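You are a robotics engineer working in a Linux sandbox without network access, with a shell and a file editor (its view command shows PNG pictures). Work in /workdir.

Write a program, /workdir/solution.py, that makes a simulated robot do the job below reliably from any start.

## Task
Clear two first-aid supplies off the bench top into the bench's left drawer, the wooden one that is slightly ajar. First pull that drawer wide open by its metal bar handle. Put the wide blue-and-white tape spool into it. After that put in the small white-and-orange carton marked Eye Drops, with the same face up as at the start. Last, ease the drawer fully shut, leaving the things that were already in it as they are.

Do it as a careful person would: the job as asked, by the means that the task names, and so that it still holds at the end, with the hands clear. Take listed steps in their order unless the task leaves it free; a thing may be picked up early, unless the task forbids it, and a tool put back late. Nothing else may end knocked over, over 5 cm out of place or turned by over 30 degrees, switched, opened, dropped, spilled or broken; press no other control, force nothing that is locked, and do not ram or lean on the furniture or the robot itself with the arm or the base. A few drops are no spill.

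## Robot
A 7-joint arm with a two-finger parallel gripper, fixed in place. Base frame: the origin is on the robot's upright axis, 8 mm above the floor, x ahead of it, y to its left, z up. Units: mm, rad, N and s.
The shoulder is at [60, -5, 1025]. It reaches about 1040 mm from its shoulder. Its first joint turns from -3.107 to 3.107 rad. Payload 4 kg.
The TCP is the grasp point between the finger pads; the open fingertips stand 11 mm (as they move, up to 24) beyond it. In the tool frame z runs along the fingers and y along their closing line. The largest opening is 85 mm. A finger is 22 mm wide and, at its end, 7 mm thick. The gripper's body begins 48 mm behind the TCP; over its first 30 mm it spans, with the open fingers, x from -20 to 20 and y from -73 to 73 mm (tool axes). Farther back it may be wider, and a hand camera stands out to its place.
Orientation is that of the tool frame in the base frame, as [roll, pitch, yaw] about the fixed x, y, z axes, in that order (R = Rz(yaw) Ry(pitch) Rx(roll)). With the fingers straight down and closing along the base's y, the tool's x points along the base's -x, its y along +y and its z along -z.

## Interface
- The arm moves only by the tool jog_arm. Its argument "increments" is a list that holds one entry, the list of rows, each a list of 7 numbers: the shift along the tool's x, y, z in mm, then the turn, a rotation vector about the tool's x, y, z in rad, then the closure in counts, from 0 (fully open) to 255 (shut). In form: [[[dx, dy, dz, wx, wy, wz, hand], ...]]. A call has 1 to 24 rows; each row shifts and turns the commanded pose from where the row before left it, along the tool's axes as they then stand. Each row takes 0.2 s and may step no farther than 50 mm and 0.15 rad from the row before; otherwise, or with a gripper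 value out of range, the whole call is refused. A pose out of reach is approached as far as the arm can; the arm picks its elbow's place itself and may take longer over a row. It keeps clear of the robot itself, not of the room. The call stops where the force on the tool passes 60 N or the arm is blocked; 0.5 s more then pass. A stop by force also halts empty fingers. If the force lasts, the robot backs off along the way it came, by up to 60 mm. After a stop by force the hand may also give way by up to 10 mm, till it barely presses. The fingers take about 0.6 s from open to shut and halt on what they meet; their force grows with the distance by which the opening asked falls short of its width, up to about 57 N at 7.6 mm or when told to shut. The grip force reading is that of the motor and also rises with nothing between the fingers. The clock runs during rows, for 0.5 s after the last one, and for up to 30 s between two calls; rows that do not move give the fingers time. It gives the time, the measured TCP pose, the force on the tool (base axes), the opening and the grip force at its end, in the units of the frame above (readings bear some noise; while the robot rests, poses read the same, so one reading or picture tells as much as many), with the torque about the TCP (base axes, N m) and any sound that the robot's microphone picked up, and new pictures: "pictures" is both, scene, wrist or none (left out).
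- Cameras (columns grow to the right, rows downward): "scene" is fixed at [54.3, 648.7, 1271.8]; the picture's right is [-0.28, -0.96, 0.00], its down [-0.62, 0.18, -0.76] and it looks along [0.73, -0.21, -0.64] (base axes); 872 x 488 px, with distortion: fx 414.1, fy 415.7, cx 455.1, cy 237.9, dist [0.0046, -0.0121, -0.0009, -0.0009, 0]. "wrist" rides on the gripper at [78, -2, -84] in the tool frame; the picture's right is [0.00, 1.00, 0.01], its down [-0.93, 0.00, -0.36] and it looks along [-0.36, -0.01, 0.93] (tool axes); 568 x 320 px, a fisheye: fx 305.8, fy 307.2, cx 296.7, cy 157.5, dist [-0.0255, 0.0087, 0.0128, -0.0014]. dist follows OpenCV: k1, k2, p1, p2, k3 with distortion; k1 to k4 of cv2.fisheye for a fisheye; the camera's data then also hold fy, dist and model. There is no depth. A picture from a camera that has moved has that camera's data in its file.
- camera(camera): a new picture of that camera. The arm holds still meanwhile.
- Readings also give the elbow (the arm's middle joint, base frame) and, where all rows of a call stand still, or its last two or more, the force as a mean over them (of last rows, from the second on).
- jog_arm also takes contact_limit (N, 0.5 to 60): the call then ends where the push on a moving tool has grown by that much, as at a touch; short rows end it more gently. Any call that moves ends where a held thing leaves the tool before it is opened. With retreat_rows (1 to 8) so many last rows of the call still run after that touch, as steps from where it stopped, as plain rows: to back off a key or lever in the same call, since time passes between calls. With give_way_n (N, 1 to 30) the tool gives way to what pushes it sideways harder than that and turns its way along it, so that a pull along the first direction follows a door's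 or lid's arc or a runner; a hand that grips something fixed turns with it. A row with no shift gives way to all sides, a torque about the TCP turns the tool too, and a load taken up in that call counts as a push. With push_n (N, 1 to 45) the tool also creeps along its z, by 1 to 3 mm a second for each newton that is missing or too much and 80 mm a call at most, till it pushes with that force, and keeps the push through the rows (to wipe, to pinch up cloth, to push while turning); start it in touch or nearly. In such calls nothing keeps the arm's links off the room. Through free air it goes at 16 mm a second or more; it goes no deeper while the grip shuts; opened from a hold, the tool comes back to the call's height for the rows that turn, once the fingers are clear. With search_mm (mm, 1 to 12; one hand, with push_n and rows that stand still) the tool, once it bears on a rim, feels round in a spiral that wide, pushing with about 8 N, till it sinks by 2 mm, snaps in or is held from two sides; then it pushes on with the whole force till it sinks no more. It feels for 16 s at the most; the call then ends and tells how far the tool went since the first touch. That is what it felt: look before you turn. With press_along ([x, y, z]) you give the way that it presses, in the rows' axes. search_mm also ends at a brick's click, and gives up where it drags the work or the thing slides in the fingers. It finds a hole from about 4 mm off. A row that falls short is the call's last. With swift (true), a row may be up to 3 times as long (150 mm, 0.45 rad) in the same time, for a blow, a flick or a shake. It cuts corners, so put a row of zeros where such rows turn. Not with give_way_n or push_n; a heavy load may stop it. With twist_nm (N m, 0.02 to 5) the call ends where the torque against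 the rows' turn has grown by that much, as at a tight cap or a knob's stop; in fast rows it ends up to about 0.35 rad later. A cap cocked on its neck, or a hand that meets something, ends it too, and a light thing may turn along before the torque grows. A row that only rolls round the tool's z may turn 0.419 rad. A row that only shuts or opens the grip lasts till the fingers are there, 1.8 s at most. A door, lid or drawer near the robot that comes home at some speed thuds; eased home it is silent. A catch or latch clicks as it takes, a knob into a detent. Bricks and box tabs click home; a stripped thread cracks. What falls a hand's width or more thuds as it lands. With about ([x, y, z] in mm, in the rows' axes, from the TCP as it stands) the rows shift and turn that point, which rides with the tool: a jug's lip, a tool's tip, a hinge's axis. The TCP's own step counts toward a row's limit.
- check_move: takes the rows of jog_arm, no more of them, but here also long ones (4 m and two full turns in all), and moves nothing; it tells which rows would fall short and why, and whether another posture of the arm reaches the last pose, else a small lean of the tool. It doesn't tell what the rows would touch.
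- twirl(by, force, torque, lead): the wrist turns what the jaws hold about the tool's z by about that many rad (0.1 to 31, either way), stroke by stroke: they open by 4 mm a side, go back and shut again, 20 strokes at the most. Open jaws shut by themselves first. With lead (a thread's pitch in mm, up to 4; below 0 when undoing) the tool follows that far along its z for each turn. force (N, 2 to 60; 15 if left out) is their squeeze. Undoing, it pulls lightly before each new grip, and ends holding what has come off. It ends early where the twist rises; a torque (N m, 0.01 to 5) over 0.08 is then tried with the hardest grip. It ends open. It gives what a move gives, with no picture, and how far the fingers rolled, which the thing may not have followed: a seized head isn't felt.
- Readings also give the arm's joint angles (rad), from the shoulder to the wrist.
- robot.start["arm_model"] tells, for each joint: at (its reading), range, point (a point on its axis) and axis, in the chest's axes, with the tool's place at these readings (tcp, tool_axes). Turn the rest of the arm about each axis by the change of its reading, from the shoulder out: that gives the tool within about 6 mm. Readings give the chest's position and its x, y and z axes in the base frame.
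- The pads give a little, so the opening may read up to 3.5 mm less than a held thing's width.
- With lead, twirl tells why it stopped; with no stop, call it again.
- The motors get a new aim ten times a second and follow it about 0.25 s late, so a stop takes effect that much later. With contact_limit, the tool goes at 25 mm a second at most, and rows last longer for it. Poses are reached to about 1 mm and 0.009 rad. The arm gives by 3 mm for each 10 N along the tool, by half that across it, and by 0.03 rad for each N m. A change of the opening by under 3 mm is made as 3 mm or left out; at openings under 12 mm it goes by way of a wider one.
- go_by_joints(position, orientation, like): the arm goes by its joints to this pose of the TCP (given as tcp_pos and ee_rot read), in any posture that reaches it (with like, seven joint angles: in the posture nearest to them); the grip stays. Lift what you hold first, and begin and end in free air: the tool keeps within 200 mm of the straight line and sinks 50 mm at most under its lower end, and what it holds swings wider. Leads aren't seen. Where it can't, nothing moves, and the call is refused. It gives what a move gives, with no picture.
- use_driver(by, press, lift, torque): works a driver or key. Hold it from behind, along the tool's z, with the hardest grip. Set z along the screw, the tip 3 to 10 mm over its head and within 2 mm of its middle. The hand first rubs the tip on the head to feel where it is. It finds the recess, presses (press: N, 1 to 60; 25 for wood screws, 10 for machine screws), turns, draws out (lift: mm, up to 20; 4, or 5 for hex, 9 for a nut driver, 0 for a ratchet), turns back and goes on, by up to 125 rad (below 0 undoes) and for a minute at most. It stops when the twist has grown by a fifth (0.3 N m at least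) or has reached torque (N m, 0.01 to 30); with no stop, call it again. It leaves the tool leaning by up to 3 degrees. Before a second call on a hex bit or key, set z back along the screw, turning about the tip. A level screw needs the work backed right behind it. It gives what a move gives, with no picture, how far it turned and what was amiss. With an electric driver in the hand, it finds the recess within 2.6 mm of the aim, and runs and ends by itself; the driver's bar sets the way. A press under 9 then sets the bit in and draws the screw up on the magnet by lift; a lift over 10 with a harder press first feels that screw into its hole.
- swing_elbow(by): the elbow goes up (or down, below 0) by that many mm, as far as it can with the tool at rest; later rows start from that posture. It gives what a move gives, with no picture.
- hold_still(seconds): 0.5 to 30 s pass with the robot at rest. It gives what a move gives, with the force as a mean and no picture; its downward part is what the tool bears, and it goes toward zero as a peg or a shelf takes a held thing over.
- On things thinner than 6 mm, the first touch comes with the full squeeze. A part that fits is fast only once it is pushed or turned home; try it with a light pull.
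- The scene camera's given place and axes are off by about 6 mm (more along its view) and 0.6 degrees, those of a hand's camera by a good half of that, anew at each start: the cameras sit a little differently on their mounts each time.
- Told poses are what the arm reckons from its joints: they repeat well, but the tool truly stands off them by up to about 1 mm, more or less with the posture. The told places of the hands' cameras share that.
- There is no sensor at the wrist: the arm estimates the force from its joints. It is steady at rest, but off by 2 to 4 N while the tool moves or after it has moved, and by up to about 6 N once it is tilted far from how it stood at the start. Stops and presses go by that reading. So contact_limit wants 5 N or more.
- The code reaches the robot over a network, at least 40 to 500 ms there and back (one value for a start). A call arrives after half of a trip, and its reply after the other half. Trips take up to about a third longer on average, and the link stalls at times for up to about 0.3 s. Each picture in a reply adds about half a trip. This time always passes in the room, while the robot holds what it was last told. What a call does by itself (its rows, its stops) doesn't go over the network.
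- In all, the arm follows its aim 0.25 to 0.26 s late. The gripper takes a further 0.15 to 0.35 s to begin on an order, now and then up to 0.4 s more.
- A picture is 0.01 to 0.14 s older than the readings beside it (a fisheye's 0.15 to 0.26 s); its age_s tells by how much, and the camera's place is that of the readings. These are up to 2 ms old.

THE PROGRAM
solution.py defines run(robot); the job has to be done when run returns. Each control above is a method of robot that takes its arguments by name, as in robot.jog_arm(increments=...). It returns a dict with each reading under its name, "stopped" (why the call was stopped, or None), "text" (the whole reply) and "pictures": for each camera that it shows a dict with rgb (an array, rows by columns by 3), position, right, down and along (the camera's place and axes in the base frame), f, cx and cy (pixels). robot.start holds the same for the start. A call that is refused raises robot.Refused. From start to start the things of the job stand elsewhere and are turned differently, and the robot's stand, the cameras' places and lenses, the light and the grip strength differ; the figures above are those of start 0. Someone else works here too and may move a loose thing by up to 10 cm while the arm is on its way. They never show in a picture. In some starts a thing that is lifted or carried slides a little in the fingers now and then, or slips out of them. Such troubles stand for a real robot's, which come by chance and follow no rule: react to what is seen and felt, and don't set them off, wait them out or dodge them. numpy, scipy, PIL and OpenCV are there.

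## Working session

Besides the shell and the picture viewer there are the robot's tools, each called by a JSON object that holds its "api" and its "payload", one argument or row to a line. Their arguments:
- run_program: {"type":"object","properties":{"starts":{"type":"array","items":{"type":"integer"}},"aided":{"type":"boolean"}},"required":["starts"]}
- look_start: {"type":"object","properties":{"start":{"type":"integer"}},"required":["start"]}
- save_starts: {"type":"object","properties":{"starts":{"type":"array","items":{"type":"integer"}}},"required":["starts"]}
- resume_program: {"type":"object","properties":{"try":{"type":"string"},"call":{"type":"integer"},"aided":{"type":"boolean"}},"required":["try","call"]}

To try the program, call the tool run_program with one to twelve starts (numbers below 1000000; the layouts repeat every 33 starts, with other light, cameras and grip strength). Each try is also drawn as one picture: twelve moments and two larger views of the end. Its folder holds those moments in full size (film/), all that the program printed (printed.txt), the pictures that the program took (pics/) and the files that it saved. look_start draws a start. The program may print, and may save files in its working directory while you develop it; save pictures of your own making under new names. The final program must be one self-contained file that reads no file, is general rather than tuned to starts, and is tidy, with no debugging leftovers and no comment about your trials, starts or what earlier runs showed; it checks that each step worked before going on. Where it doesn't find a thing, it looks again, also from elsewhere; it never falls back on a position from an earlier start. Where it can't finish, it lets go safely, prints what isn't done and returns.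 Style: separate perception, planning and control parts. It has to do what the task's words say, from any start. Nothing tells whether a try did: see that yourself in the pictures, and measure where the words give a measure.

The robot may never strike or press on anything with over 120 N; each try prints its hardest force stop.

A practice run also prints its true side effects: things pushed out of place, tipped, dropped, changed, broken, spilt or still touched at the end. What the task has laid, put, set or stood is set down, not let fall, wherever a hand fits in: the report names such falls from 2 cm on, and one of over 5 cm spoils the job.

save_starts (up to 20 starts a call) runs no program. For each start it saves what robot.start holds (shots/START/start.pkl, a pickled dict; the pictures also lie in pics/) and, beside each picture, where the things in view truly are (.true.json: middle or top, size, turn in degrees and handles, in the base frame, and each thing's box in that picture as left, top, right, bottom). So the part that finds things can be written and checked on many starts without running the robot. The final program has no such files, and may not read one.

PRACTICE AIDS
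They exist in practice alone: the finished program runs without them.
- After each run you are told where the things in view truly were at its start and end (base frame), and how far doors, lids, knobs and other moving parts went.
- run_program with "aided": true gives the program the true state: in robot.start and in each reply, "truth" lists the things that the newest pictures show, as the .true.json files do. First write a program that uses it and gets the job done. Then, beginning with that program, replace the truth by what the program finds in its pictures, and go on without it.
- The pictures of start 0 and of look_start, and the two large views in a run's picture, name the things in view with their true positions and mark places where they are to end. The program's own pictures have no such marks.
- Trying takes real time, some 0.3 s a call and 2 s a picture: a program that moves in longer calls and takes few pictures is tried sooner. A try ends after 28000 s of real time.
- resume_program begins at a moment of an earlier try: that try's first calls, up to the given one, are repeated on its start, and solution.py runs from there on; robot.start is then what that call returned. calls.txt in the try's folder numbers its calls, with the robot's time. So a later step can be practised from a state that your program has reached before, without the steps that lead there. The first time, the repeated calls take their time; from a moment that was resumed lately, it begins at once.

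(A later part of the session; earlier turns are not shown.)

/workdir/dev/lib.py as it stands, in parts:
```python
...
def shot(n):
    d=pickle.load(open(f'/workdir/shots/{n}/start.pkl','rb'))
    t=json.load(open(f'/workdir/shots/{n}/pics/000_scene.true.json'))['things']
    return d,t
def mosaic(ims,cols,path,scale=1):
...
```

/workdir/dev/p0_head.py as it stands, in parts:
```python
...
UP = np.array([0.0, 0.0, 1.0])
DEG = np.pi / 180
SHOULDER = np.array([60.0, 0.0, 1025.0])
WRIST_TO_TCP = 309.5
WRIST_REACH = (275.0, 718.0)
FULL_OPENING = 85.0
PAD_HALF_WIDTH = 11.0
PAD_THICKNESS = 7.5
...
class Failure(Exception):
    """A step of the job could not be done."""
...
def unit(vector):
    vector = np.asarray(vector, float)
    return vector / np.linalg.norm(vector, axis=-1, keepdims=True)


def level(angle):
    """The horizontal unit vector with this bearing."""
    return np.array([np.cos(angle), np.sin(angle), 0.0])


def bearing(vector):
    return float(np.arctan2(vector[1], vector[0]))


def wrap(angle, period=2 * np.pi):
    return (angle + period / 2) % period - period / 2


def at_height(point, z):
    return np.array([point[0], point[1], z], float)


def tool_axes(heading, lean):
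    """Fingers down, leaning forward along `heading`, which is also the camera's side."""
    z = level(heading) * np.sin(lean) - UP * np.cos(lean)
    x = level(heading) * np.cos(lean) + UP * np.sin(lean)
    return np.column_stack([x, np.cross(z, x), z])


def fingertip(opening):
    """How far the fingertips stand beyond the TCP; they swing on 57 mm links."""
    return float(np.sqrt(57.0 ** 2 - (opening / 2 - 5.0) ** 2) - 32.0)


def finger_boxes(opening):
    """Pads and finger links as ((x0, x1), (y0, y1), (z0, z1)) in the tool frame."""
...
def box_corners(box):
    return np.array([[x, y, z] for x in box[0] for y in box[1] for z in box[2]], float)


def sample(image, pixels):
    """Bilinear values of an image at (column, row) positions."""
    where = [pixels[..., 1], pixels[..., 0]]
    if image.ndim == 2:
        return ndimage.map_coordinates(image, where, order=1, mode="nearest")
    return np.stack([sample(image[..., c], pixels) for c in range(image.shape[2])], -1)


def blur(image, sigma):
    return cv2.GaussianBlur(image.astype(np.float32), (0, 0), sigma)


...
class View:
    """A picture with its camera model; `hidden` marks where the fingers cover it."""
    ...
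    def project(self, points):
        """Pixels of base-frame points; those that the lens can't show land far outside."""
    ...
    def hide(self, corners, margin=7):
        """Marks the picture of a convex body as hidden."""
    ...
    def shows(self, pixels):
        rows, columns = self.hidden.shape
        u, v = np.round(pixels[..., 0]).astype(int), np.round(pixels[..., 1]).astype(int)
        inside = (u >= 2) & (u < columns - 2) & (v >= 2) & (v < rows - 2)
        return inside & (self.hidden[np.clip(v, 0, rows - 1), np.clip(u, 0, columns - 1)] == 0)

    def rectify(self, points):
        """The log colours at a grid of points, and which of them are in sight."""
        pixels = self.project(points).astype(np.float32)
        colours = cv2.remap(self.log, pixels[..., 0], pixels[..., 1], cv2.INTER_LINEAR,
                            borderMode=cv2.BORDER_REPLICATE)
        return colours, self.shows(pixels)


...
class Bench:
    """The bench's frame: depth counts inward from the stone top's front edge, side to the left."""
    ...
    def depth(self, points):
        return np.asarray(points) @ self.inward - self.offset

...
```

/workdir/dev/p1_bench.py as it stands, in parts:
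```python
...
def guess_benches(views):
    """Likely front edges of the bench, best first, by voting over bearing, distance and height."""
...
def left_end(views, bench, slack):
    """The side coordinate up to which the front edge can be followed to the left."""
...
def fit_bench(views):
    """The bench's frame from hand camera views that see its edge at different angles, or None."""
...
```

View /workdir/pics/a.png

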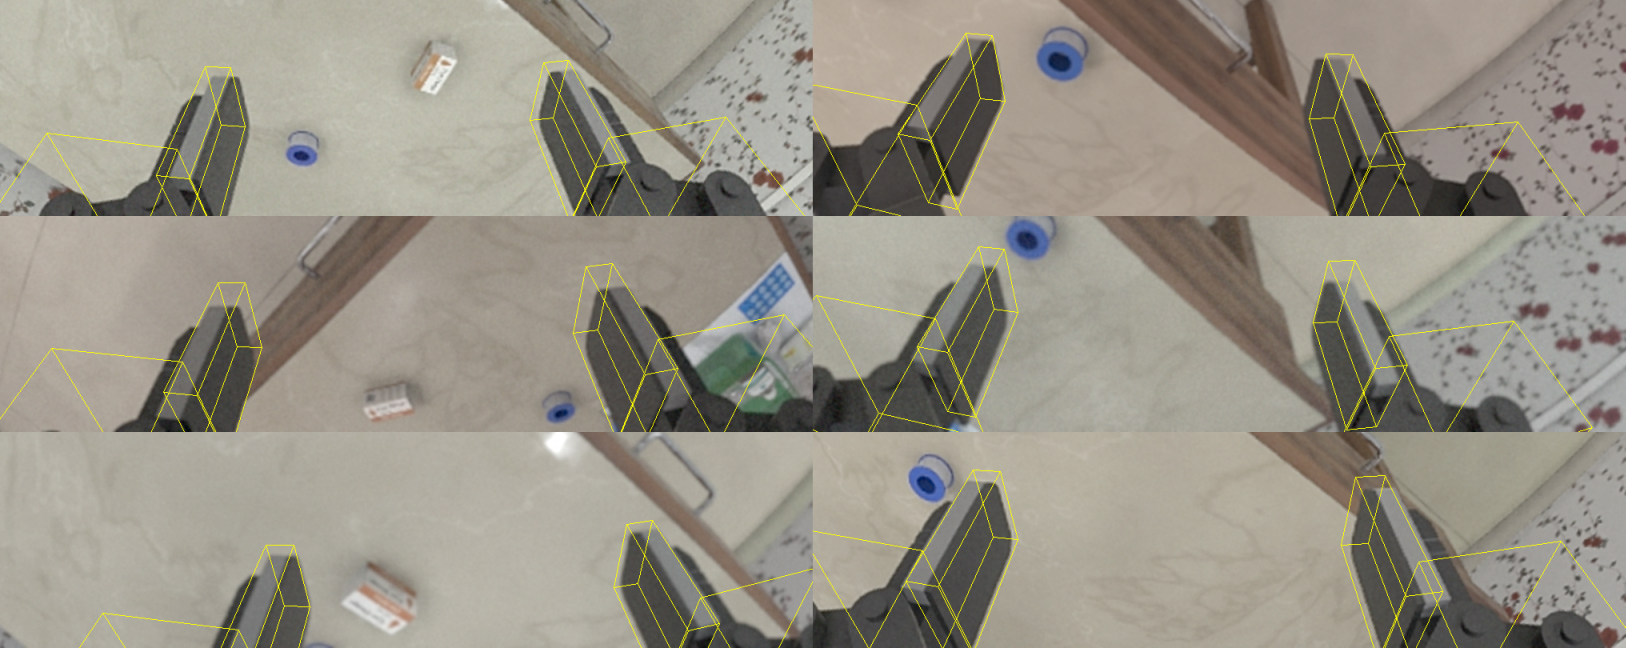

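```bash
cd /workdir/dev && cat > p1a_calib.py <<'EOF'
# ---------------------------------------------------------------------------
# Perception: the hand camera's seat
# ---------------------------------------------------------------------------

def grid_around(centre, reach, step):
    """All points of a cubic grid, one per row."""
    ticks = np.arange(-reach, reach + step / 2, step)
    return np.stack(np.meshgrid(*[ticks] * len(centre)), -1).reshape(-1, len(centre)) + centre


def camera_shift(view, tcp, axes, opening):
    """How far the hand camera sits from its told place (tool axes), by the pads' outlines."""
    tip, half, x = fingertip(opening), opening / 2, PAD_HALF_WIDTH
    along = np.linspace(0.15, 0.85, 8)[:, None]
    points, outward = [], []
    for side in (-1, 1):
        corners = np.array([[x, half + PAD_THICKNESS, tip], [x, half, tip], [-x, half, tip],
                            [-x, half, tip - 25]]) * [1, side, 1] @ axes.T + tcp
        outline = view.project(corners)
        for k in range(3):
            normal = unit((outline[k + 1] - outline[k])[::-1] * [1, -1])
            points.append(corners[k] + along * (corners[k + 1] - corners[k]))
            outward += [normal * np.sign(normal @ (outline[k] - outline.mean(0)))] * len(along)
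    points, outward = np.concatenate(points), np.array(outward)
    light = blur(view.rgb.mean(-1), 0.8)

    def contrast(shifts):
        pixels = view.project(points - (shifts @ axes.T)[:, None])
        step = sample(light, pixels + outward) - sample(light, pixels - outward)
        return (step * view.shows(pixels)).mean(1) / np.median(light)

    shift = np.zeros(3)
    for reach, step in ((10.0, 1.0), (1.5, 0.25)):
        shifts = grid_around(shift, reach, step)
        shift = shifts[np.argmax(contrast(shifts))]
    return shift if contrast(shift[None])[0] > 0.12 else np.zeros(3)


EOF
cat > t_fing.py <<'EOF'
from lib import shot, mosaic
exec(open('p0_head.py').read()+open('p1a_calib.py').read())
S=[]
for s in range(40):
    d,t=shot(s); v=View(d['pictures']['wrist']); R=Rotation.from_euler('xyz',d['ee_rot']).as_matrix()
    S.append(camera_shift(v,np.array(d['tcp_pos']),R,d['grip_width']))
S=np.array(S); print(S.T); print(S.mean(0),S.std(0),np.median(S,0),fingertip(85.2))
EOF
python3 t_fing.py
```

```text
[[ -5.8   0.2   3.2  -2.5   0.5   1.2  -4.2  -2.5   5.2   7.5  -2.5   1.5   8.8   2.8  -0.5   2.8  -4.5   2.    2.5   8.8  -1.    0.    8.2   3.    4.8  10.2   0.5   2.5  -0.8   1.2   0.8   1.
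   11.2  -3.    1.2  -0.5   3.2  -1.   -2.8  -4. ]
 [  1.2  -2.    1.8   1.2  -1.8  -0.5   1.   -1.8  -6.5  -7.5   0.8  -1.5  -6.5  -1.5  -0.8   1.8   0.8  -0.8  -3.5   5.5  -1.8  -1.5  -8.2   2.2   0.8  -5.5   0.   -6.   -1.5  -2.5  -1.8   1.
   -4.8  -1.   -2.5   3.8  -4.   -1.    1.    0.8]
 [  1.5   0.2  -3.    2.2  -1.2   7.8   2.    5.2  -8.5 -11.5  -0.8  -3.8  -1.2  -1.5   7.2   4.   -4.    1.    1.8  -7.2   0.5   5.   -6.   -1.   -6.   -6.   -5.5   3.5  -4.    2.5  -0.8   0.2
  -10.5  -0.8  -1.    0.8  -2.8  -1.8   2.5  11. ]]
[ 1.5 -1.3 -0.7] [4.1 3.  4.7] [ 1.1 -1.2 -0.8] 10.839701212776916
```

```bash
cd /workdir/dev && cat > p1b_bar.py <<'EOF'
def find_bar(view, bench, near):
    """The ray to the middle of a metal bar that shows against wood close to `near`, or None."""
    sight = unit(near - view.position)
    across = unit(np.cross(sight, bench.left))
    offsets, sides = np.mgrid[-90:91, -240:241].astype(float)
    plane = near + sides[..., None] * bench.left + offsets[..., None] * across
    colours, shown = view.rectify(plane)
    colours = cv2.blur(colours, (7, 1))
    blue, greyness = colours[..., 2], colours[..., 2] - colours[..., 0]
    upright = np.ones((23, 1), np.uint8)
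    metal = (cv2.morphologyEx(greyness, cv2.MORPH_TOPHAT, upright)
             + 0.3 * np.minimum(cv2.morphologyEx(blue, cv2.MORPH_TOPHAT, upright), 0.8))
    mask = cv2.morphologyEx(((metal > 0.25) & shown).astype(np.uint8), cv2.MORPH_OPEN,
                            np.ones((4, 15), np.uint8))
    count, labels, boxes, _ = cv2.connectedComponentsWithStats(mask)
    best, best_score = None, 0.0
    for label in range(1, count):
        first, row, length, height, area = boxes[label]
        ends = [max(first - 6, 0), min(first + length + 6, mask.shape[1] - 1)]
        score = metal[labels == label].sum()
        if (85 < length < 190 and height < 30 and 5 < area / length < 17
                and shown[row + height // 2, ends].all() and score > best_score):
            rows = np.arange(max(row - 4, 0), min(row + height + 4, len(mask)))
            profile = np.median(metal[rows, first + length // 4:first + 3 * length // 4], 1)
            weights = np.clip(profile / profile.max() - 0.35, 0, 0.3)
            middle = np.array([[first + (length - 1) / 2, rows @ weights / weights.sum()]])
            best, best_score = sample(plane, middle)[0], score
    return None if best is None else unit(best - view.position)


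def meeting_point(origins, rays):
    """The point closest to some rays, and the most that one of them misses it by."""
    across = np.array([np.eye(3) - np.outer(ray, ray) for ray in rays])
    point = np.linalg.solve(across.sum(0), np.einsum("nij,nj->i", across, origins))
    misses = np.einsum("nij,nj->ni", across, point - np.array(origins))
    return point, float(np.linalg.norm(misses, axis=1).max())


EOF
cat > p3_plan.py <<'EOF'
# ---------------------------------------------------------------------------
# Planning: reach, viewpoints and the hold on the handle
# ---------------------------------------------------------------------------

STAND = np.array([[-130.0, -155.0, 670.0], [165.0, 215.0, 745.0]])   # the plate under the arm
BAR_AHEAD = 8.0           # the bar lies this far beyond the TCP, to keep the tips off the drawer
BAR_OPENING = 28.0
LOW_SLOPE = 33 * DEG      # flat enough for the hand to pass under the bench top
LONGEST_PULL = 330.0


def wrist_distance(position, axes):
    return np.linalg.norm(position - WRIST_TO_TCP * axes[:, 2] - SHOULDER, axis=-1)


def reachable(position, axes, spare=0.0):
    distance = wrist_distance(position, axes)
    return (distance > WRIST_REACH[0] + spare) & (distance < WRIST_REACH[1] - spare)


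def stand_clearance(position, axes):
    """The distance from the hand's axis to the robot's own stand."""
    points = position - np.linspace(0, WRIST_TO_TCP, 8)[:, None] * axes[:, 2]
    return float(np.linalg.norm(points - np.clip(points, *STAND), axis=1).min())


def roll_from_arm(position, axes):
    """The bearing of the camera's side, counted from the way that the arm points."""
    return wrap(bearing(axes[:, 0]) - bearing(position - SHOULDER))


def viewing_pose(mount, eye, target):
    """A tool pose that puts the camera near `eye` with `target` in the clear part of its picture."""
    place, tilt = mount
    outward = bearing(eye - SHOULDER)
    for back in np.arange(0.0, 500.0, 20.0):
        for turn in np.array([0, 30, -30, 60, -60, 90, -90]) * DEG:
            spot = eye - back * level(outward)
            sight = target - spot
            lean = tilt - 4 * DEG + np.arctan2(sight @ level(outward + turn), -sight[2])
            axes = tool_axes(outward + turn, min(lean, 65 * DEG))
            if reachable(spot - axes @ place, axes, spare=15):
                return spot - axes @ place, axes
    raise Failure("no viewpoint is within reach")


@dataclass
class BarHold:
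    """A way to hold the bar: the camera's side along it, a swing along it, the slope when open."""
    bench: Bench
    sign: int
    swing: float
    open_slope: float

    def pose(self, bar, slope, back=0.0):
        """The tool pose, sloping down by `slope`, that stands `back` short of holding the bar."""
        z = self.bench.inward * np.cos(slope) - UP * np.sin(slope)
        x = self.bench.left * self.sign
        axes = np.column_stack([x, np.cross(z, x), z]) @ Rotation.from_euler("y", self.swing).as_matrix()
        return bar - (BAR_AHEAD + back) * axes[:, 2], axes

    def slope(self, pulled):
        return float(np.interp(pulled, [40.0, 220.0], [LOW_SLOPE, self.open_slope]))


def plan_bar_hold(bench, bar):
    """The hold that leaves the arm most room over the drawer's whole travel."""
    def cost(hold):
        poses = [hold.pose(bar - pulled * bench.inward, hold.slope(pulled), back)
                 for pulled, back in ((-50, 0), (0, 70), (100, 0), (200, 0),
                                      (LONGEST_PULL - 15, 0), (LONGEST_PULL - 15, 35))]
        distances = [wrist_distance(*pose) for pose in poses]
        return (max(0, 380 - min(distances)) + 2 * max(0, max(distances) - 680)
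                + 2 * max(0, 110 - min(stand_clearance(*pose) for pose in poses))
                + 2 * max(0, max(abs(roll_from_arm(*pose)) for pose in poses) / DEG - 90)
                + 0.6 * abs(hold.swing) / DEG + 0.5 * abs(hold.open_slope / DEG - 55))

    return min((BarHold(bench, sign, swing * DEG, slope * DEG) for sign in (1, -1)
                for swing in (-30, -20, -10, 0, 10, 20, 30) for slope in (50, 55, 60)), key=cost)


EOF
cat > p4_arm.py <<'EOF'
# ---------------------------------------------------------------------------
# Control: the arm
# ---------------------------------------------------------------------------

class Arm:
    """Moves in base-frame poses, grips and takes pictures."""

    ROW_TIME = 0.2
    ROWS_PER_CALL = 24

    def __init__(self, robot):
        self.robot = robot
        self.reading = robot.start
        self.closure = 0
        self.camera_shift = np.zeros(3)
        camera = self.view()
        along = self.axes.T @ camera.axes[2]
        self.mount = self.axes.T @ (camera.position - self.position), np.arctan2(-along[0], along[2])

    @property
    def position(self):
        return np.array(self.reading["tcp_pos"], float)

    @property
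    def axes(self):
        return Rotation.from_euler("xyz", self.reading["ee_rot"]).as_matrix()

    @property
    def force(self):
        return np.array(self.reading["ft_force"], float)

    @property
    def opening(self):
        return float(self.reading["grip_width"])

    @property
    def squeeze(self):
        return float(self.reading["grip_force"])

    def view(self, camera="wrist"):
        view = View(self.robot.camera(camera=camera)["pictures"][camera])
        if camera == "wrist":
            view.position += self.axes @ self.camera_shift
            for box in finger_boxes(self.opening):
                view.hide(box_corners(box) @ self.axes.T + self.position, margin=12)
        return view

    def rows_to(self, position, axes, speed):
        """Rows of a straight move from where the tool stands."""
        turn = Rotation.from_matrix(self.axes.T @ axes).as_rotvec()
        way = self.axes.T @ (position - self.position)
        count = int(np.ceil(max(np.linalg.norm(way) / (speed * self.ROW_TIME),
                                np.linalg.norm(turn) / 0.12, 1)))
        steps = Rotation.from_rotvec(np.outer(np.arange(count) / count, turn)).inv().apply(way / count)
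        return [[*map(float, step), *map(float, turn / count), self.closure] for step in steps]

    def jog(self, rows, **options):
        """Runs rows; tells whether they all ran without a stop."""
        for first in range(0, len(rows), self.ROWS_PER_CALL):
            self.reading = self.robot.jog_arm(increments=[rows[first:first + self.ROWS_PER_CALL]], **options)
            if self.reading["stopped"]:
                return False
        return True

    def rest(self, rows=1):
        return self.jog([[0.0] * 6 + [self.closure]] * rows)

    def move(self, position, axes=None, speed=200.0, **options):
        """A straight move; tells whether it ran without a stop."""
        return self.jog(self.rows_to(position, self.axes if axes is None else axes, speed), **options)

    def is_at(self, position, axes, slack):
        turn = Rotation.from_matrix(self.axes.T @ axes).magnitude()
        return np.linalg.norm(position - self.position) < slack and turn < 0.012 * slack

    def go(self, position, axes=None, speed=200.0):
        """A move through free air that turns the hand the way that its last joint allows."""
        axes = self.axes if axes is None else axes
        turn = (wrap(bearing(position - SHOULDER) - bearing(self.position - SHOULDER))
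                + roll_from_arm(position, axes) - roll_from_arm(self.position, self.axes))
        if abs(turn) > 130 * DEG and not np.allclose(axes, self.axes, atol=0.3):
            halfway = Rotation.from_euler("z", turn / 2).as_matrix() @ self.axes
            if not self.move((position + self.position) / 2, halfway, speed):
                return False
        if not self.move(position, axes, speed):
            return False
        if not self.is_at(position, axes, 1.0) and self.rest() and self.is_at(position, axes, 8.0):
            self.move(position, axes, speed)
        return not self.reading["stopped"] and self.is_at(position, axes, 4.0)

    def unwind(self, position, axes):
        """Goes to a pose high above the bench by the joints, ending with the elbow up."""
        posture = [bearing(position - SHOULDER), 0.5, 0.0, 1.5, 0.0, 1.0, -roll_from_arm(position, axes)]
        try:
            self.reading = self.robot.go_by_joints(
                position=position.tolist(), like=[float(angle) for angle in posture],
                orientation=Rotation.from_matrix(axes).as_euler("xyz").tolist())
        except self.robot.Refused:
            return self.go(position, axes)
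        return self.is_at(position, axes, 8.0)

    def grip(self, opening):
        self.closure = int(round(255 * (1 - np.clip(opening / FULL_OPENING, 0, 1))))
        self.rest()


EOF
cat > hooks.py <<'EOF'

# ---- development hooks ----
import pickle, atexit
np.set_printoptions(suppress=True,precision=1,linewidth=200)
_LOG=[]; _TXT=open('trace.txt','w'); _TAG=['']
def note(*a): print(*a,file=_TXT,flush=True)
class _Spy:
    def __init__(s,r): s._r=r; s.start=r.start; s.Refused=r.Refused; s.last=r.start
    def __getattr__(s,n):
        f=getattr(s._r,n)
        def g(**kw):
            try: out=f(**kw)
            except Exception as e: note('   !!',n,e); raise
            if n=='camera':
                _LOG.append(dict(tag=_TAG[0],cam=kw['camera'],pic=out['pictures'][kw['camera']],truth=out.get('truth'),st={k:v for k,v in s.last.items() if k not in('pictures','truth')}))
                note('   pic',len(_LOG)-1,_TAG[0],kw['camera'])
            elif 'tcp_pos' in out:
                s.last=out
                note('   ',n[:3],len(kw['increments'][0]) if 'increments' in kw else '',{k:round(v,1) for k,v in kw.items() if isinstance(v,(int,float))} or '','t',out['time_s'],out['tcp_pos'],'F',out['ft_force'],'w',out['grip_width'],out['grip_force'],'q',np.array(out['joint angles']),(out['stopped'] or '')[:110],[l for l in out['text'].split('\n') if 'sound' in l or 'heard' in l or 'short' in l] or '')
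            return out
        return g
def _traced(owner,name,tag=False):
    f=owner[name] if isinstance(owner,dict) else getattr(owner,name)
    def g(*a,**k):
        if tag: old=_TAG[0]; _TAG[0]=name; note('>>',name)
        try: out=f(*a,**k)
        except Failure as e: note('<< FAIL',name,e); raise
        finally:
            if tag: _TAG[0]=old
        note('<<',name,' '.join(repr(out).replace('np.float64','').split())[:400]); return out
    owner.__setitem__(name,g) if isinstance(owner,dict) else setattr(owner,name,g)
for _n in ('fit_bench','left_end','meeting_point','plan_bar_hold','camera_shift','fit_spool','fit_carton','plan_grasp','plan_place'):
    if _n in globals(): _traced(globals(),_n)
for _n,_f in list(vars(Job).items()):
    if callable(_f) and not _n.startswith('_') and _n not in('look','reach','holding'): _traced(Job,_n,True)
_run=run
def run(robot):
    try: _run(_Spy(robot))
    finally: pickle.dump(_LOG,open('log.pkl','wb'))
EOF
cat > p5_drawer.py <<'EOF'
# ---------------------------------------------------------------------------
# Control: the job
# ---------------------------------------------------------------------------

class Job:
    def __init__(self, robot):
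        self.arm = Arm(robot)
        self.bench = None
        self.bar = None           # the middle of the handle's bar as first found
        self.hold = None
        self.pulled = 0.0         # how far the drawer stands out from there
        self.drag = 0.0           # the force that moves the drawer

    def reach(self, position, axes=None, speed=200.0):
        if not self.arm.go(position, axes, speed):
            raise Failure(f"the hand did not get to {np.round(position).tolist()}")

    def look(self, eye, target):
        self.reach(*viewing_pose(self.arm.mount, eye, target))
        self.arm.rest()
        return self.arm.view()

    # -- the bench and the drawer

    def find_bench(self):
        """Measures the bench's frame; returns the side coordinate of its left end."""
        arm = self.arm
        arm.grip(FULL_OPENING)
        height = arm.position[2] + 40
        for turn in np.array([0, 0, 50, -100]) * DEG:
            views = [arm.view("scene"), arm.view()]
            for guess in guess_benches(views)[:2]:
                side = np.clip(left_end(views, guess, 14) - 420, *(guess.side(SHOULDER) + np.array([-560, 560])))
                height = max(height, guess.top + 240)
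                eyes = [at_height(guess.point(depth, side), height + 120) for depth in (-190, 40, 190)]
                edge = guess.point(0, side)
                arm.unwind(*viewing_pose(arm.mount, eyes[1], edge))
                self.calibrate_camera(guess.point(260, side), height + 120)
                close = [self.look(eye, (edge + at_height(eye, edge[2])) / 2) for eye in eyes[::-1]]
                self.bench = fit_bench(close)
                if self.bench:
                    return left_end(close, self.bench, 4)
            outward = bearing(arm.position - SHOULDER) + turn
            arm.unwind(at_height(SHOULDER + 500 * level(outward), height), tool_axes(outward, 35 * DEG))
        raise Failure("the bench was not found")

    def calibrate_camera(self, spot, height):
        """Finds the hand camera's true seat from the fingers, seen against the bare bench top."""
        arm = self.arm
        view = self.look(at_height(spot, height), spot + 120 * level(bearing(spot - SHOULDER)))
        arm.camera_shift += camera_shift(view, arm.position, arm.axes, arm.opening)

    def sight_bar(self, near, slope, back):
        """Looks at the bar from `back` short of holding it; returns the camera's place and the ray."""
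        self.reach(*self.hold.pose(near, slope, back))
        self.arm.rest()
        view = self.arm.view()
        return view.position, find_bar(view, self.bench, near)

    def find_handle(self, end):
        """Finds the first bar handle from the bench's left end."""
        bench = self.bench
        for from_end in (390, 300, 480, 390):
            near = bench.point(-45, end - from_end, -0.145 * bench.top)
            self.hold = plan_bar_hold(bench, near)
            above, axes = self.hold.pose(near, 50 * DEG, 170)
            self.reach(at_height(above, max(bench.top + 120, min(self.arm.position[2], bench.top + 200))), axes)
            eye, ray = self.sight_bar(near, 50 * DEG, 170)
            if ray is None:
                continue
            near = eye + ray * ((near - eye) @ bench.inward) / (ray @ bench.inward)
            sights = [self.sight_bar(near, slope * DEG, 75) for slope in (52, 18, 33)]
            sights = [(eye, ray)] + [sight for sight in sights if sight[1] is not None]
            if len(sights) >= 3:
                bar, miss = meeting_point(*zip(*sights))
                if miss < 6 and -110 < bench.depth(bar) < 10:
                    self.bar = bar
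                    return
            self.reach(*self.hold.pose(near, 50 * DEG, 170))
        raise Failure("the drawer's handle was not found")

    def bar_pose(self, pulled, back=0.0):
        return self.hold.pose(self.bar - pulled * self.bench.inward, self.hold.slope(pulled), back)

    def take_handle(self):
        arm = self.arm
        arm.grip(BAR_OPENING)
        self.reach(*self.bar_pose(self.pulled, back=35))
        arm.move(*self.bar_pose(self.pulled), contact_limit=12)
        arm.grip(0)
        if not 5 < arm.opening < 18:
            raise Failure("the fingers did not close on the handle")

    def leave_handle(self):
        arm = self.arm
        arm.grip(BAR_OPENING)
        arm.move(arm.position - 35 * arm.axes[:, 2], speed=60)

    def slide_drawer(self, goal, limit):
        """Slides the held drawer slowly; tells whether it got there with no rise in force."""
        arm = self.arm
        free = arm.move(*self.bar_pose(goal), speed=25, contact_limit=limit)
        self.pulled = float((self.bar - arm.position - BAR_AHEAD * arm.axes[:, 2]) @ self.bench.inward)
        return free

EOF
cat > collect.py <<'EOF'

def run(robot):
    J=Job(robot); A=J.arm; T=robot.start['truth']
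    dr=[t for t in T if 'drawer' in t['name']][0]; sp=[t for t in T if 'spool' in t['name']][0]; ca=[t for t in T if 'eye' in t['name']][0]
    end=J.find_bench(); B=J.bench
    J.find_handle(end)
    e=J.bar-dr['handles'][0]
    note('RESULT bar err %.1f %.1f %.1f top err %.1f depth %.1f end %.0f'%(e@B.inward,e@B.left,e[2],B.top-sp['foot_top_z'][0],B.depth(J.bar),end-B.side(J.bar)),A.camera_shift)
    J.take_handle()
    for g in (30,130,230,340):
        J.slide_drawer(g,40 if g==30 else 15); note('F',A.force@B.inward,A.force@B.left,A.force[2],J.pulled)
    J.leave_handle()
    J.reach(at_height(A.position,B.top+100)); A.grip(85)
    s0=B.side(J.bar); d0=B.depth(J.bar)
    mid=B.point((d0-J.pulled+60-15)/2,s0,-160)
    p,R=viewing_pose(A.mount,at_height(mid,B.top+340),mid)
    A.go(p); A.unwind(p,R)
    _TAG[0]='drawer'
    for s in (-230,-115,0,115,230):
        t=mid+s*B.left; J.look(at_height(t,B.top+160),t)
    _TAG[0]='survey'
    A.go(at_height(A.position,B.top+150))
    for s in (60,-260):
        t=B.point(200,s0+s); J.look(B.point(120,s0+s,380),t)
    for name,t in (('spool',sp),('carton',ca)):
        _TAG[0]=name; c=np.array(t['centre'])+[4,-3,0]; o=level(bearing(c-SHOULDER)); l=np.cross(UP,o)
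        for a,b in ((-110,0),(-20,90),(-20,-90),(0,0)):
            J.look(at_height(c+a*o+b*l,B.top+215),c)
    p,R=J.bar_pose(J.pulled,35)
    J.reach(at_height(p,B.top+120),R)
    J.take_handle()
    for g in (J.pulled-30,130,20,-80):
        J.slide_drawer(g,40 if g>150 else 15); note('F',A.force@B.inward,A.force@B.left,A.force[2],J.pulled)
    J.leave_handle()
    pickle.dump(dict(bench=(B.yaw,B.offset,B.top),bar=J.bar,shift=A.camera_shift,mid=mid),open('state.pkl','wb'))
EOF
cat p0_head.py p1a_calib.py p1_bench.py p1b_bar.py p3_plan.py p4_arm.py p5_drawer.py collect.py hooks.py > ../solution.py
python3 -c "
import pickle
exec(''.join(open(f).read() for f in 'p0_head.py p1b_bar.py'.split()))
L=pickle.load(open('../runs/003_start0/log.pkl','rb'))
B=Bench(-.011,630,722); h=np.array([589,362,616.])
S=[(View(l[1]).position,find_bar(View(l[1]),B,h+[5,20,8])) for l in L if l[0][0]=='h' and l[0]!='held' and l[1]['model']=='fisheye']
print(S); print(meeting_point(*zip(*S)))
"
```

```text
[(array([407.4, 441. , 832. ]), array([ 0.61638025, -0.25396287, -0.74537121])), (array([397.8, 441.5, 685.1]), array([ 0.88118209, -0.34251923, -0.32588141])), (array([463.1, 441.1, 704.3]), array([ 0.73268875, -0.42875083, -0.52852618]))]
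(array([587.46305031, 367.62771743, 614.66794435]), 0.7574058324398578)
```

{"api": "run_program", "payload": {
  "starts": [23,5,22],
  "aided": true
}}

```text
start 23: the program ran to its end; ended at 196 s after 140 calls; force stops 0; side effects: the hand isn't clear of bench left drawer; picture: runs/004_start23/film.png
truly, at the start (base frame, mm): left bench drawer middle [185.0, 846.0, 594.0], slid to 42.3 (shut 0.0, open 349.0); tape spool middle [61.0, 861.0, 740.0], turned -52.0 degrees; eye drop carton middle [205.0, 794.0, 740.0], turned -79.0 degrees
truly, at the end (base frame, mm): left bench drawer middle [188.0, 888.0, 594.0], slid to 0.1 (shut 0.0, open 349.0); tape spool middle [61.0, 861.0, 740.0], turned -52.0 degrees; eye drop carton middle [205.0, 794.0, 740.0], turned -79.0 degrees
truly, parts that move: left bench drawer slides from 0 (shut) to 349 (open) mm: 42.3 at the start, 0.1 to 349.1 on the way, 0.1 at the end

start 5: the program ran to its end; ended at 159 s after 133 calls; force stops 0; side effects: spare tape was pushed out of place; the hand isn't clear of bench left drawer; picture: runs/004_start5/film.png
truly, at the start (base frame, mm): left bench drawer middle [850.0, -89.0, 530.0], slid to 37.8 (shut 0.0, open 312.0); tape spool middle [932.0, 39.0, 659.0], turned -71.0 degrees; eye drop carton middle [893.0, -172.0, 662.0], turned 108.0 degrees
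truly, at the end (base frame, mm): left bench drawer middle [875.0, -61.0, 530.0], slid to 0.0 (shut 0.0, open 312.0); tape spool middle [932.0, 39.0, 659.0], turned -71.0 degrees; eye drop carton middle [893.0, -172.0, 662.0], turned 108.0 degrees
truly, parts that move: left bench drawer slides from 0 (shut) to 312 (open) mm: 37.8 at the start, 0 to 312.2 on the way, 0 at the end

start 22: the program ran to its end; ended at 187 s after 134 calls; force stops 0; side effects: none; picture: runs/004_start22/film.png
truly, at the start (base frame, mm): left bench drawer middle [852.0, 116.0, 584.0], slid to 41.4 (shut 0.0, open 342.0); tape spool middle [1025.0, 44.0, 725.0], turned -129.0 degrees; eye drop carton middle [618.0, -44.0, 725.0], turned -124.0 degrees
truly, at the end (base frame, mm): left bench drawer middle [882.0, 87.0, 584.0], slid to 0.0 (shut 0.0, open 342.0); tape spool middle [1025.0, 44.0, 725.0], turned -129.0 degrees; eye drop carton middle [618.0, -44.0, 725.0], turned -124.0 degrees
truly, parts that move: left bench drawer slides from 0 (shut) to 342 (open) mm: 41.4 at the start, -0 to 341.3 on the way, 0 at the end; right bench drawer slides from 0 (shut) to 342 (open) mm: 0 at the start, 0 to 0 on the way, 0 at the end
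```

```bash
cd /workdir/runs && grep -h -E "RESULT|^F|plan_bar" 004_*/trace.txt | cut -c1-200; sed -n '/>> take_handle/,$p' 004_start5/trace.txt | grep -v -E "^(<<|>>)|pic" | cut -c1-190 | sed -n '1,22p;76,100p'
```

```text
<< plan_bar_hold BarHold(bench=Bench(yaw=(-0.7760102375877203), offset=(365.61381278965234), top=(715.084912142622)), sign=1, swing=0.0, open_slope=0.9599310885968813)
<< plan_bar_hold BarHold(bench=Bench(yaw=(-0.7760102375877203), offset=(365.61381278965234), top=(715.084912142622)), sign=1, swing=0.0, open_slope=0.9599310885968813)
RESULT bar err 2.9 0.1 3.0 top err 4.1 depth -51.5 end 282 [0. 0. 0.]
F -0.0869821426838475 5.799347731155128 -2.8 25.352361589430764
F 0.008286642905150465 8.414863714377635 -10.2 129.45329204952904
F 0.40762781632884865 13.290366419454166 -13.1 228.7857666872241
F -1.8609663891436197 -2.38679787549716 0.8 301.36985460657786
F -1.6452037776914092 5.531121453183785 -4.7 268.07366470956686
F -5.228055858334436 8.039740788242803 -6.3 131.8404700585903
F -3.6432815493540147 11.136269552778282 -13.6 23.20325707572745
F -3.9728998181762236 -1.3769774997200679 1.0 -37.231480824713586
<< plan_bar_hold BarHold(bench=Bench(yaw=(1.498900004678495), offset=(685.2502842525145), top=(724.4526599937208)), sign=-1, swing=-0.5235987755982988, open_slope=1.0471975511965976)
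<< plan_bar_hold BarHold(bench=Bench(yaw=(1.498900004678495), offset=(685.2502842525145), top=(724.4526599937208)), sign=1, swing=-0.5235987755982988, open_slope=1.0471975511965976)
<< plan_bar_hold BarHold(bench=Bench(yaw=(1.498900004678495), offset=(685.2502842525145), top=(724.4526599937208)), sign=-1, swing=-0.5235987755982988, open_slope=1.0471975511965976)
RESULT bar err -0.7 -3.0 3.3 top err -1.5 depth -49.3 end 428 [0. 0. 0.]
F -0.46444408824421546 2.2725077973232564 -3.0 27.187349017730593
F 1.0460476502740141 2.1807760805172585 -11.2 128.5117794631489
F 2.4719911118331734 0.4788109679380719 -8.5 229.87630393692334
F -3.448683865444004 0.553696303244118 -1.9 307.8625575482727
F -8.292924431855393 -0.3967421927850979 4.3 281.44213699671747
F -8.722277821467 2.7806239596797107 1.4 130.9234358781371
F -8.368064832732799 6.214940945429859 -1.7 20.38205192724293
F -4.382275979973268 0.9877536308965584 -0.8 -41.459734068675324
<< plan_bar_hold BarHold(bench=Bench(yaw=(0.8203313617026605), offset=(361.8451287435978), top=(653.3513561045996)), sign=-1, swing=0.17453292519943295, open_slope=0.9599310885968813)
RESULT bar err -1.2 0.9 -0.8 top err 5.4 depth -46.6 end 382 [0. 0. 0.]
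F 4.250883082136144 2.186319515077499 4.7 27.03635815726618
F 2.9748803617065245 4.141266332117853 8.0 129.94709824128282
F 4.544384070784096 4.510939305422293 10.0 229.70909435554924
F 1.126693550616783 1.8709787927709247 0.7 273.1395781506239
F -4.014749143986199 2.545935841858958 2.1 249.40537093423947
F -5.336157772345723 1.1770387540919487 3.2 129.79351012708568
F -5.184944106487767 1.4547696080815589 0.9 19.44897732009446
F 1.1741820100242684 -0.8193269233556095 0.6 -41.147561008710944
    jog 1  t 41.9 [657.1, -274.0, 594.5] F [-1.0, 0.1, -0.2] w 28.8 0.0 q [-1.   1.6 -0.3  1.1 -1.   0.8  1. ]  
    jog 1  t 42.8 [684.2, -254.6, 575.9] F [-1.2, -0.3, 0.4] w 28.8 0.2 q [-0.9  1.6 -0.3  1.  -1.   0.8  1. ]  
    jog 1 {'contact_limit': 12} t 44.8 [707.6, -237.7, 555.2] F [-1.7, 1.2, 1.3] w 28.8 0.0 q [-0.9  1.7 -0.3  0.9 -1.1  0.8  0.9]  
    jog 1  t 46.0 [708.2, -237.3, 557.8] F [0.2, 1.9, 3.0] w 8.8 35.1 q [-0.9  1.7 -0.3  0.9 -1.1  0.8  1. ]  
    jog 7 {'contact_limit': 40} t 48.0 [689.2, -257.6, 557.7] F [1.3, 4.6, 4.7] w 8.8 34.9 q [-0.9  1.7 -0.3  0.9 -1.   0.8  1. ]  
F 4.250883082136144 2.186319515077499 4.7 27.03635815726618
    jog 21 {'contact_limit': 15} t 52.8 [619.4, -332.0, 559.6] F [-1.0, 5.0, 8.0] w 9.2 34.0 q [-1.   1.6 -0.2  1.  -1.   0.8  0.9]  
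F 2.9748803617065245 4.141266332117853 8.0 129.94709824128282
    jog 20 {'contact_limit': 15} t 57.4 [552.4, -404.3, 560.7] F [-0.2, 6.4, 10.0] w 9.2 34.5 q [-1.   1.5 -0.   1.1 -0.9  0.8  0.9]  
F 4.544384070784096 4.510939305422293 10.0 229.70909435554924
    jog 23 {'contact_limit': 15} t 60.8 [522.9, -436.3, 560.7] F [-0.6, 2.1, 0.7] w 8.8 34.8 q [-1.1  1.5 -0.   1.  -0.8  0.9  0.9] stopped in row 14: the force on the tool changed by as muc
F 1.126693550616783 1.8709787927709247 0.7 273.1395781506239
    jog 1  t 62.0 [522.9, -436.4, 560.7] F [-0.9, 0.4, 0.1] w 27.6 0.1 q [-1.1  1.5 -0.   1.  -0.8  0.9  0.9]  
    jog 3  t 63.2 [503.9, -446.8, 588.1] F [-0.5, -1.2, 0.6] w 27.6 0.1 q [-1.1  1.4 -0.   1.  -0.8  0.9  0.9]  
    jog 5  t 64.8 [505.1, -447.7, 754.0] F [-1.7, -0.3, -1.0] w 27.6 0.0 q [-1.1  1.1  0.   1.2 -0.8  1.1  0.8]  
    jog 1  t 65.6 [505.0, -447.3, 753.5] F [-1.6, -0.7, -0.3] w 27.6 0.0 q [-1.1  1.1  0.   1.2 -0.8  1.1  0.8]  
    jog 1  t 66.4 [503.6, -447.4, 753.4] F [-0.4, -0.7, -0.6] w 27.6 0.0 q [-1.1  1.1  0.   1.2 -0.8  1.1  0.8]  
    jog 1  t 67.8 [503.7, -447.4, 753.7] F [-0.5, -0.7, -0.5] w 85.2 0.0 q [-1.1  1.1  0.   1.2 -0.8  1.1  0.8]  
    jog 6  t 69.6 [613.2, -282.9, 886.5] F [-0.6, -0.4, -0.1] w 85.2 0.1 q [-0.8  0.8  0.   1.4 -0.8  0.9  0.5]  
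    jog 1  t 70.4 [613.4, -282.6, 886.3] F [-1.3, -0.1, -0.7] w 85.2 0.1 q [-0.8  0.8  0.   1.4 -0.8  0.9  0.5]  
    jog 1  t 71.2 [612.3, -282.8, 886.6] F [-0.1, 0.6, -0.2] w 85.2 0.1 q [-0.8  0.8  0.   1.4 -0.8  0.9  0.5]  
    go_   t 73.2 [612.2, -282.4, 886.6] F [-0.4, 0.3, -0.1] w 85.2 0.1 q [-0.3  0.7  0.3  1.5 -0.4  0.6  0.3]  
    jog 1  t 137.2 [504.9, -446.7, 587.3] F [-0.8, -0.2, 1.1] w 28.4 0.2 q [-1.1  1.4 -0.1  1.  -0.8  0.9  0.9]  
    jog 1 {'contact_limit': 12} t 139.3 [523.2, -435.9, 558.1] F [0.0, 1.4, 1.1] w 28.4 0.1 q [-1.1  1.5 -0.1  1.  -0.8  0.8  0.9]  
    jog 1  t 140.4 [524.5, -435.9, 559.1] F [-0.1, 1.7, 0.9] w 8.8 35.0 q [-1.1  1.5 -0.1  1.  -0.8  0.8  0.9]  
    jog 6 {'contact_limit': 40} t 142.2 [539.8, -419.4, 558.9] F [-4.6, -1.2, 2.1] w 9.2 34.6 q [-1.1  1.5 -0.1  1.  -0.8  0.8  0.9]  
F -4.014749143986199 2.545935841858958 2.1 249.40537093423947
    jog 24 {'contact_limit': 15} t 147.6 [620.6, -332.8, 557.5] F [-4.5, -3.1, 3.2] w 9.2 35.6 q [-1.   1.6 -0.3  1.  -0.9  0.8  0.9]  
F -5.336157772345723 1.1770387540919487 3.2 129.79351012708568
    jog 22 {'contact_limit': 15} t 152.6 [695.1, -252.7, 556.3] F [-4.6, -2.8, 0.9] w 8.8 34.1 q [-0.9  1.7 -0.4  0.9 -0.9  0.8  0.9]  
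F -5.184944106487767 1.4547696080815589 0.9 19.44897732009446
    jog 20 {'contact_limit': 15} t 156.4 [736.5, -208.5, 556.2] F [1.4, 0.3, 0.6] w 8.8 35.2 q [-0.8  1.7 -0.4  0.9 -1.   0.7  0.9] stopped in row 16: the force on the tool changed by as muc
F 1.1741820100242684 -0.8193269233556095 0.6 -41.147561008710944
    jog 1  t 157.8 [733.9, -206.9, 556.0] F [-3.1, -0.6, -3.7] w 26.8 0.0 q [-0.9  1.7 -0.4  0.9 -1.   0.7  0.9]  
    jog 3  t 159.0 [711.0, -224.1, 575.9] F [-1.4, -0.4, 0.1] w 27.6 0.0 q [-0.9  1.7 -0.4  1.  -1.   0.7  0.9]  
```

View /workdir/runs/004_start5/film.png

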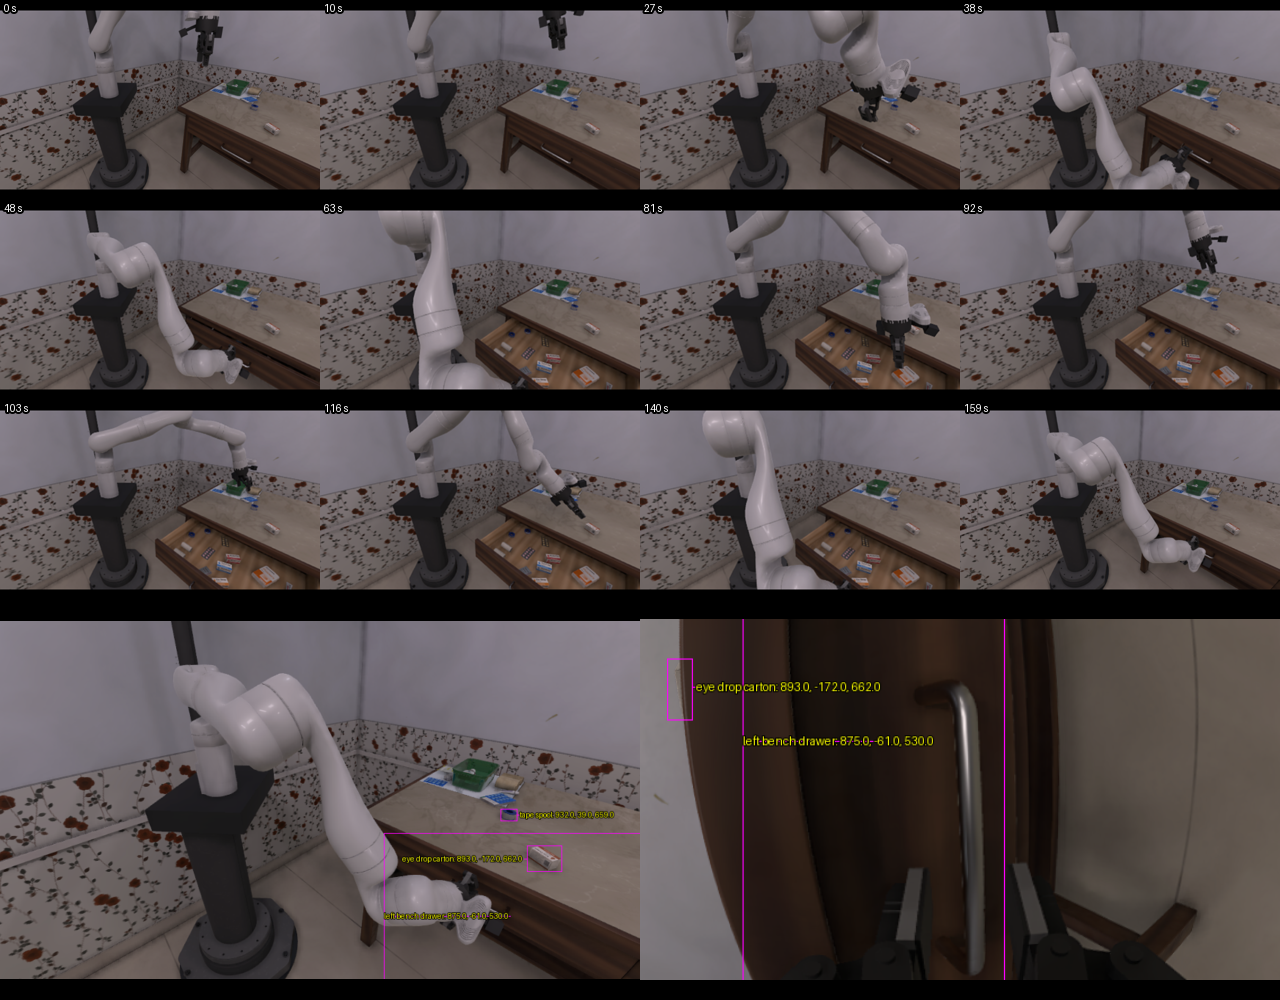

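```bash
cd /workdir/dev && python3 -c "
from lib import *
ims=[]
for s in (5,22,23):
    L=pickle.load(open(f'../runs/004_start{s}/log.pkl','rb'))
    D=[l for l in L if l['tag']=='drawer']
    ims+=[D[i]['pic']['rgb']*1.3 for i in (0,2,4)]
    print(s,sorted({t['name'] for l in D for t in l['truth']}), [t for l in D[:1] for t in l['truth'] if 'spare' in t['name']])
mosaic(ims,3,'a.png',1)
"
```

```text
5 ['antiseptic cream tube', 'bite gel tube', 'box of plasters', 'burn gel carton', 'ear drop carton', 'eye drop carton', 'gauze roll', 'left bench drawer', 'left drawer of the bench', 'narrow tablet strip', 'narrow tape spool', 'nose drop carton', 'tape spool', 'tube cap'] []
22 ['antiseptic cream tube', 'bite gel tube', 'box of plasters', 'burn gel carton', 'ear drop carton', 'eye drop carton', 'gauze roll', 'left bench drawer', 'left drawer of the bench', 'narrow tablet strip', 'narrow tape spool', 'nose drop carton', 'tape spool', 'tube cap'] []
23 ['antiseptic cream tube', 'bite gel tube', 'box of plasters', 'burn gel carton', 'ear drop carton', 'eye drop carton', 'gauze roll', 'left bench drawer', 'left drawer of the bench', 'narrow tablet strip', 'narrow tape spool', 'nose drop carton', 'tape spool', 'tube cap'] []
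```

View /workdir/pics/a.png

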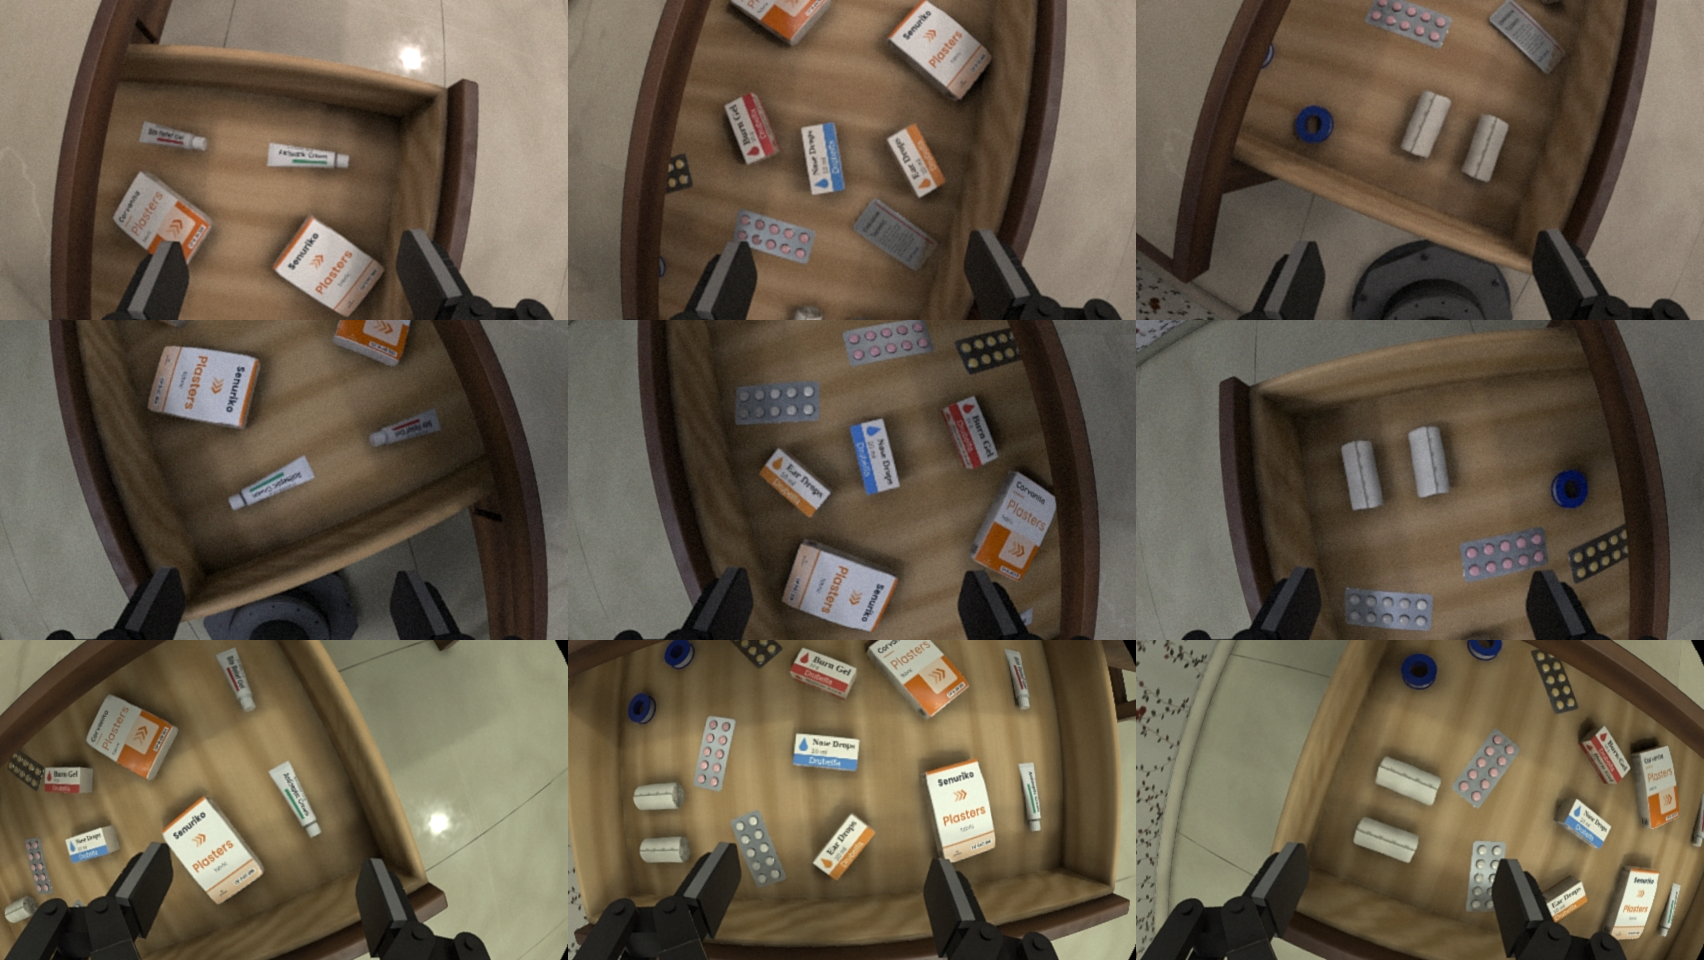

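```bash
cd /workdir/dev && python3 -c "
from lib import *
ims=[]
for s in (5,22,23):
    L=pickle.load(open(f'../runs/004_start{s}/log.pkl','rb'))
    seen=set()
    for i,l in enumerate(L):
        for t in l['truth']:
            if 'narrow tape' in t['name'] and str(t) not in seen: seen.add(str(t)); print(s,i,t)
    if s==5:
        D=[l for l in L if l['tag']=='drawer']
        ims=[cv2.resize(D[i]['pic']['rgb'][:200,40:260]*1.8,None,fx=2.5,fy=2.5,interpolation=cv2.INTER_CUBIC) for i in (3,4)]
mosaic(ims,2,'a.png',1)
"
```

```text
5 13 {'name': 'narrow tape spool', 'centre': [650.0, -18.0, 510.0], 'size': [37.0, 37.0, 12.0], 'yaw': -42.0, 'tilt': 0, 'foot_top_z': [504.0, 516.0]}
5 14 {'name': 'narrow tape spool', 'centre': [545.0, -55.0, 510.0], 'size': [37.0, 37.0, 12.0], 'yaw': -83.0, 'tilt': 0, 'foot_top_z': [504.0, 516.0]}
22 15 {'name': 'narrow tape spool', 'centre': [850.0, 358.0, 564.0], 'size': [39.0, 39.0, 15.0], 'yaw': -173.0, 'tilt': 0, 'foot_top_z': [557.0, 571.0]}
23 16 {'name': 'narrow tape spool', 'centre': [-93.0, 667.0, 572.0], 'size': [40.0, 40.0, 15.0], 'yaw': -32.0, 'tilt': 0, 'foot_top_z': [565.0, 580.0]}
23 16 {'name': 'narrow tape spool', 'centre': [-28.0, 731.0, 572.0], 'size': [40.0, 40.0, 15.0], 'yaw': 42.0, 'tilt': 0, 'foot_top_z': [565.0, 580.0]}
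```

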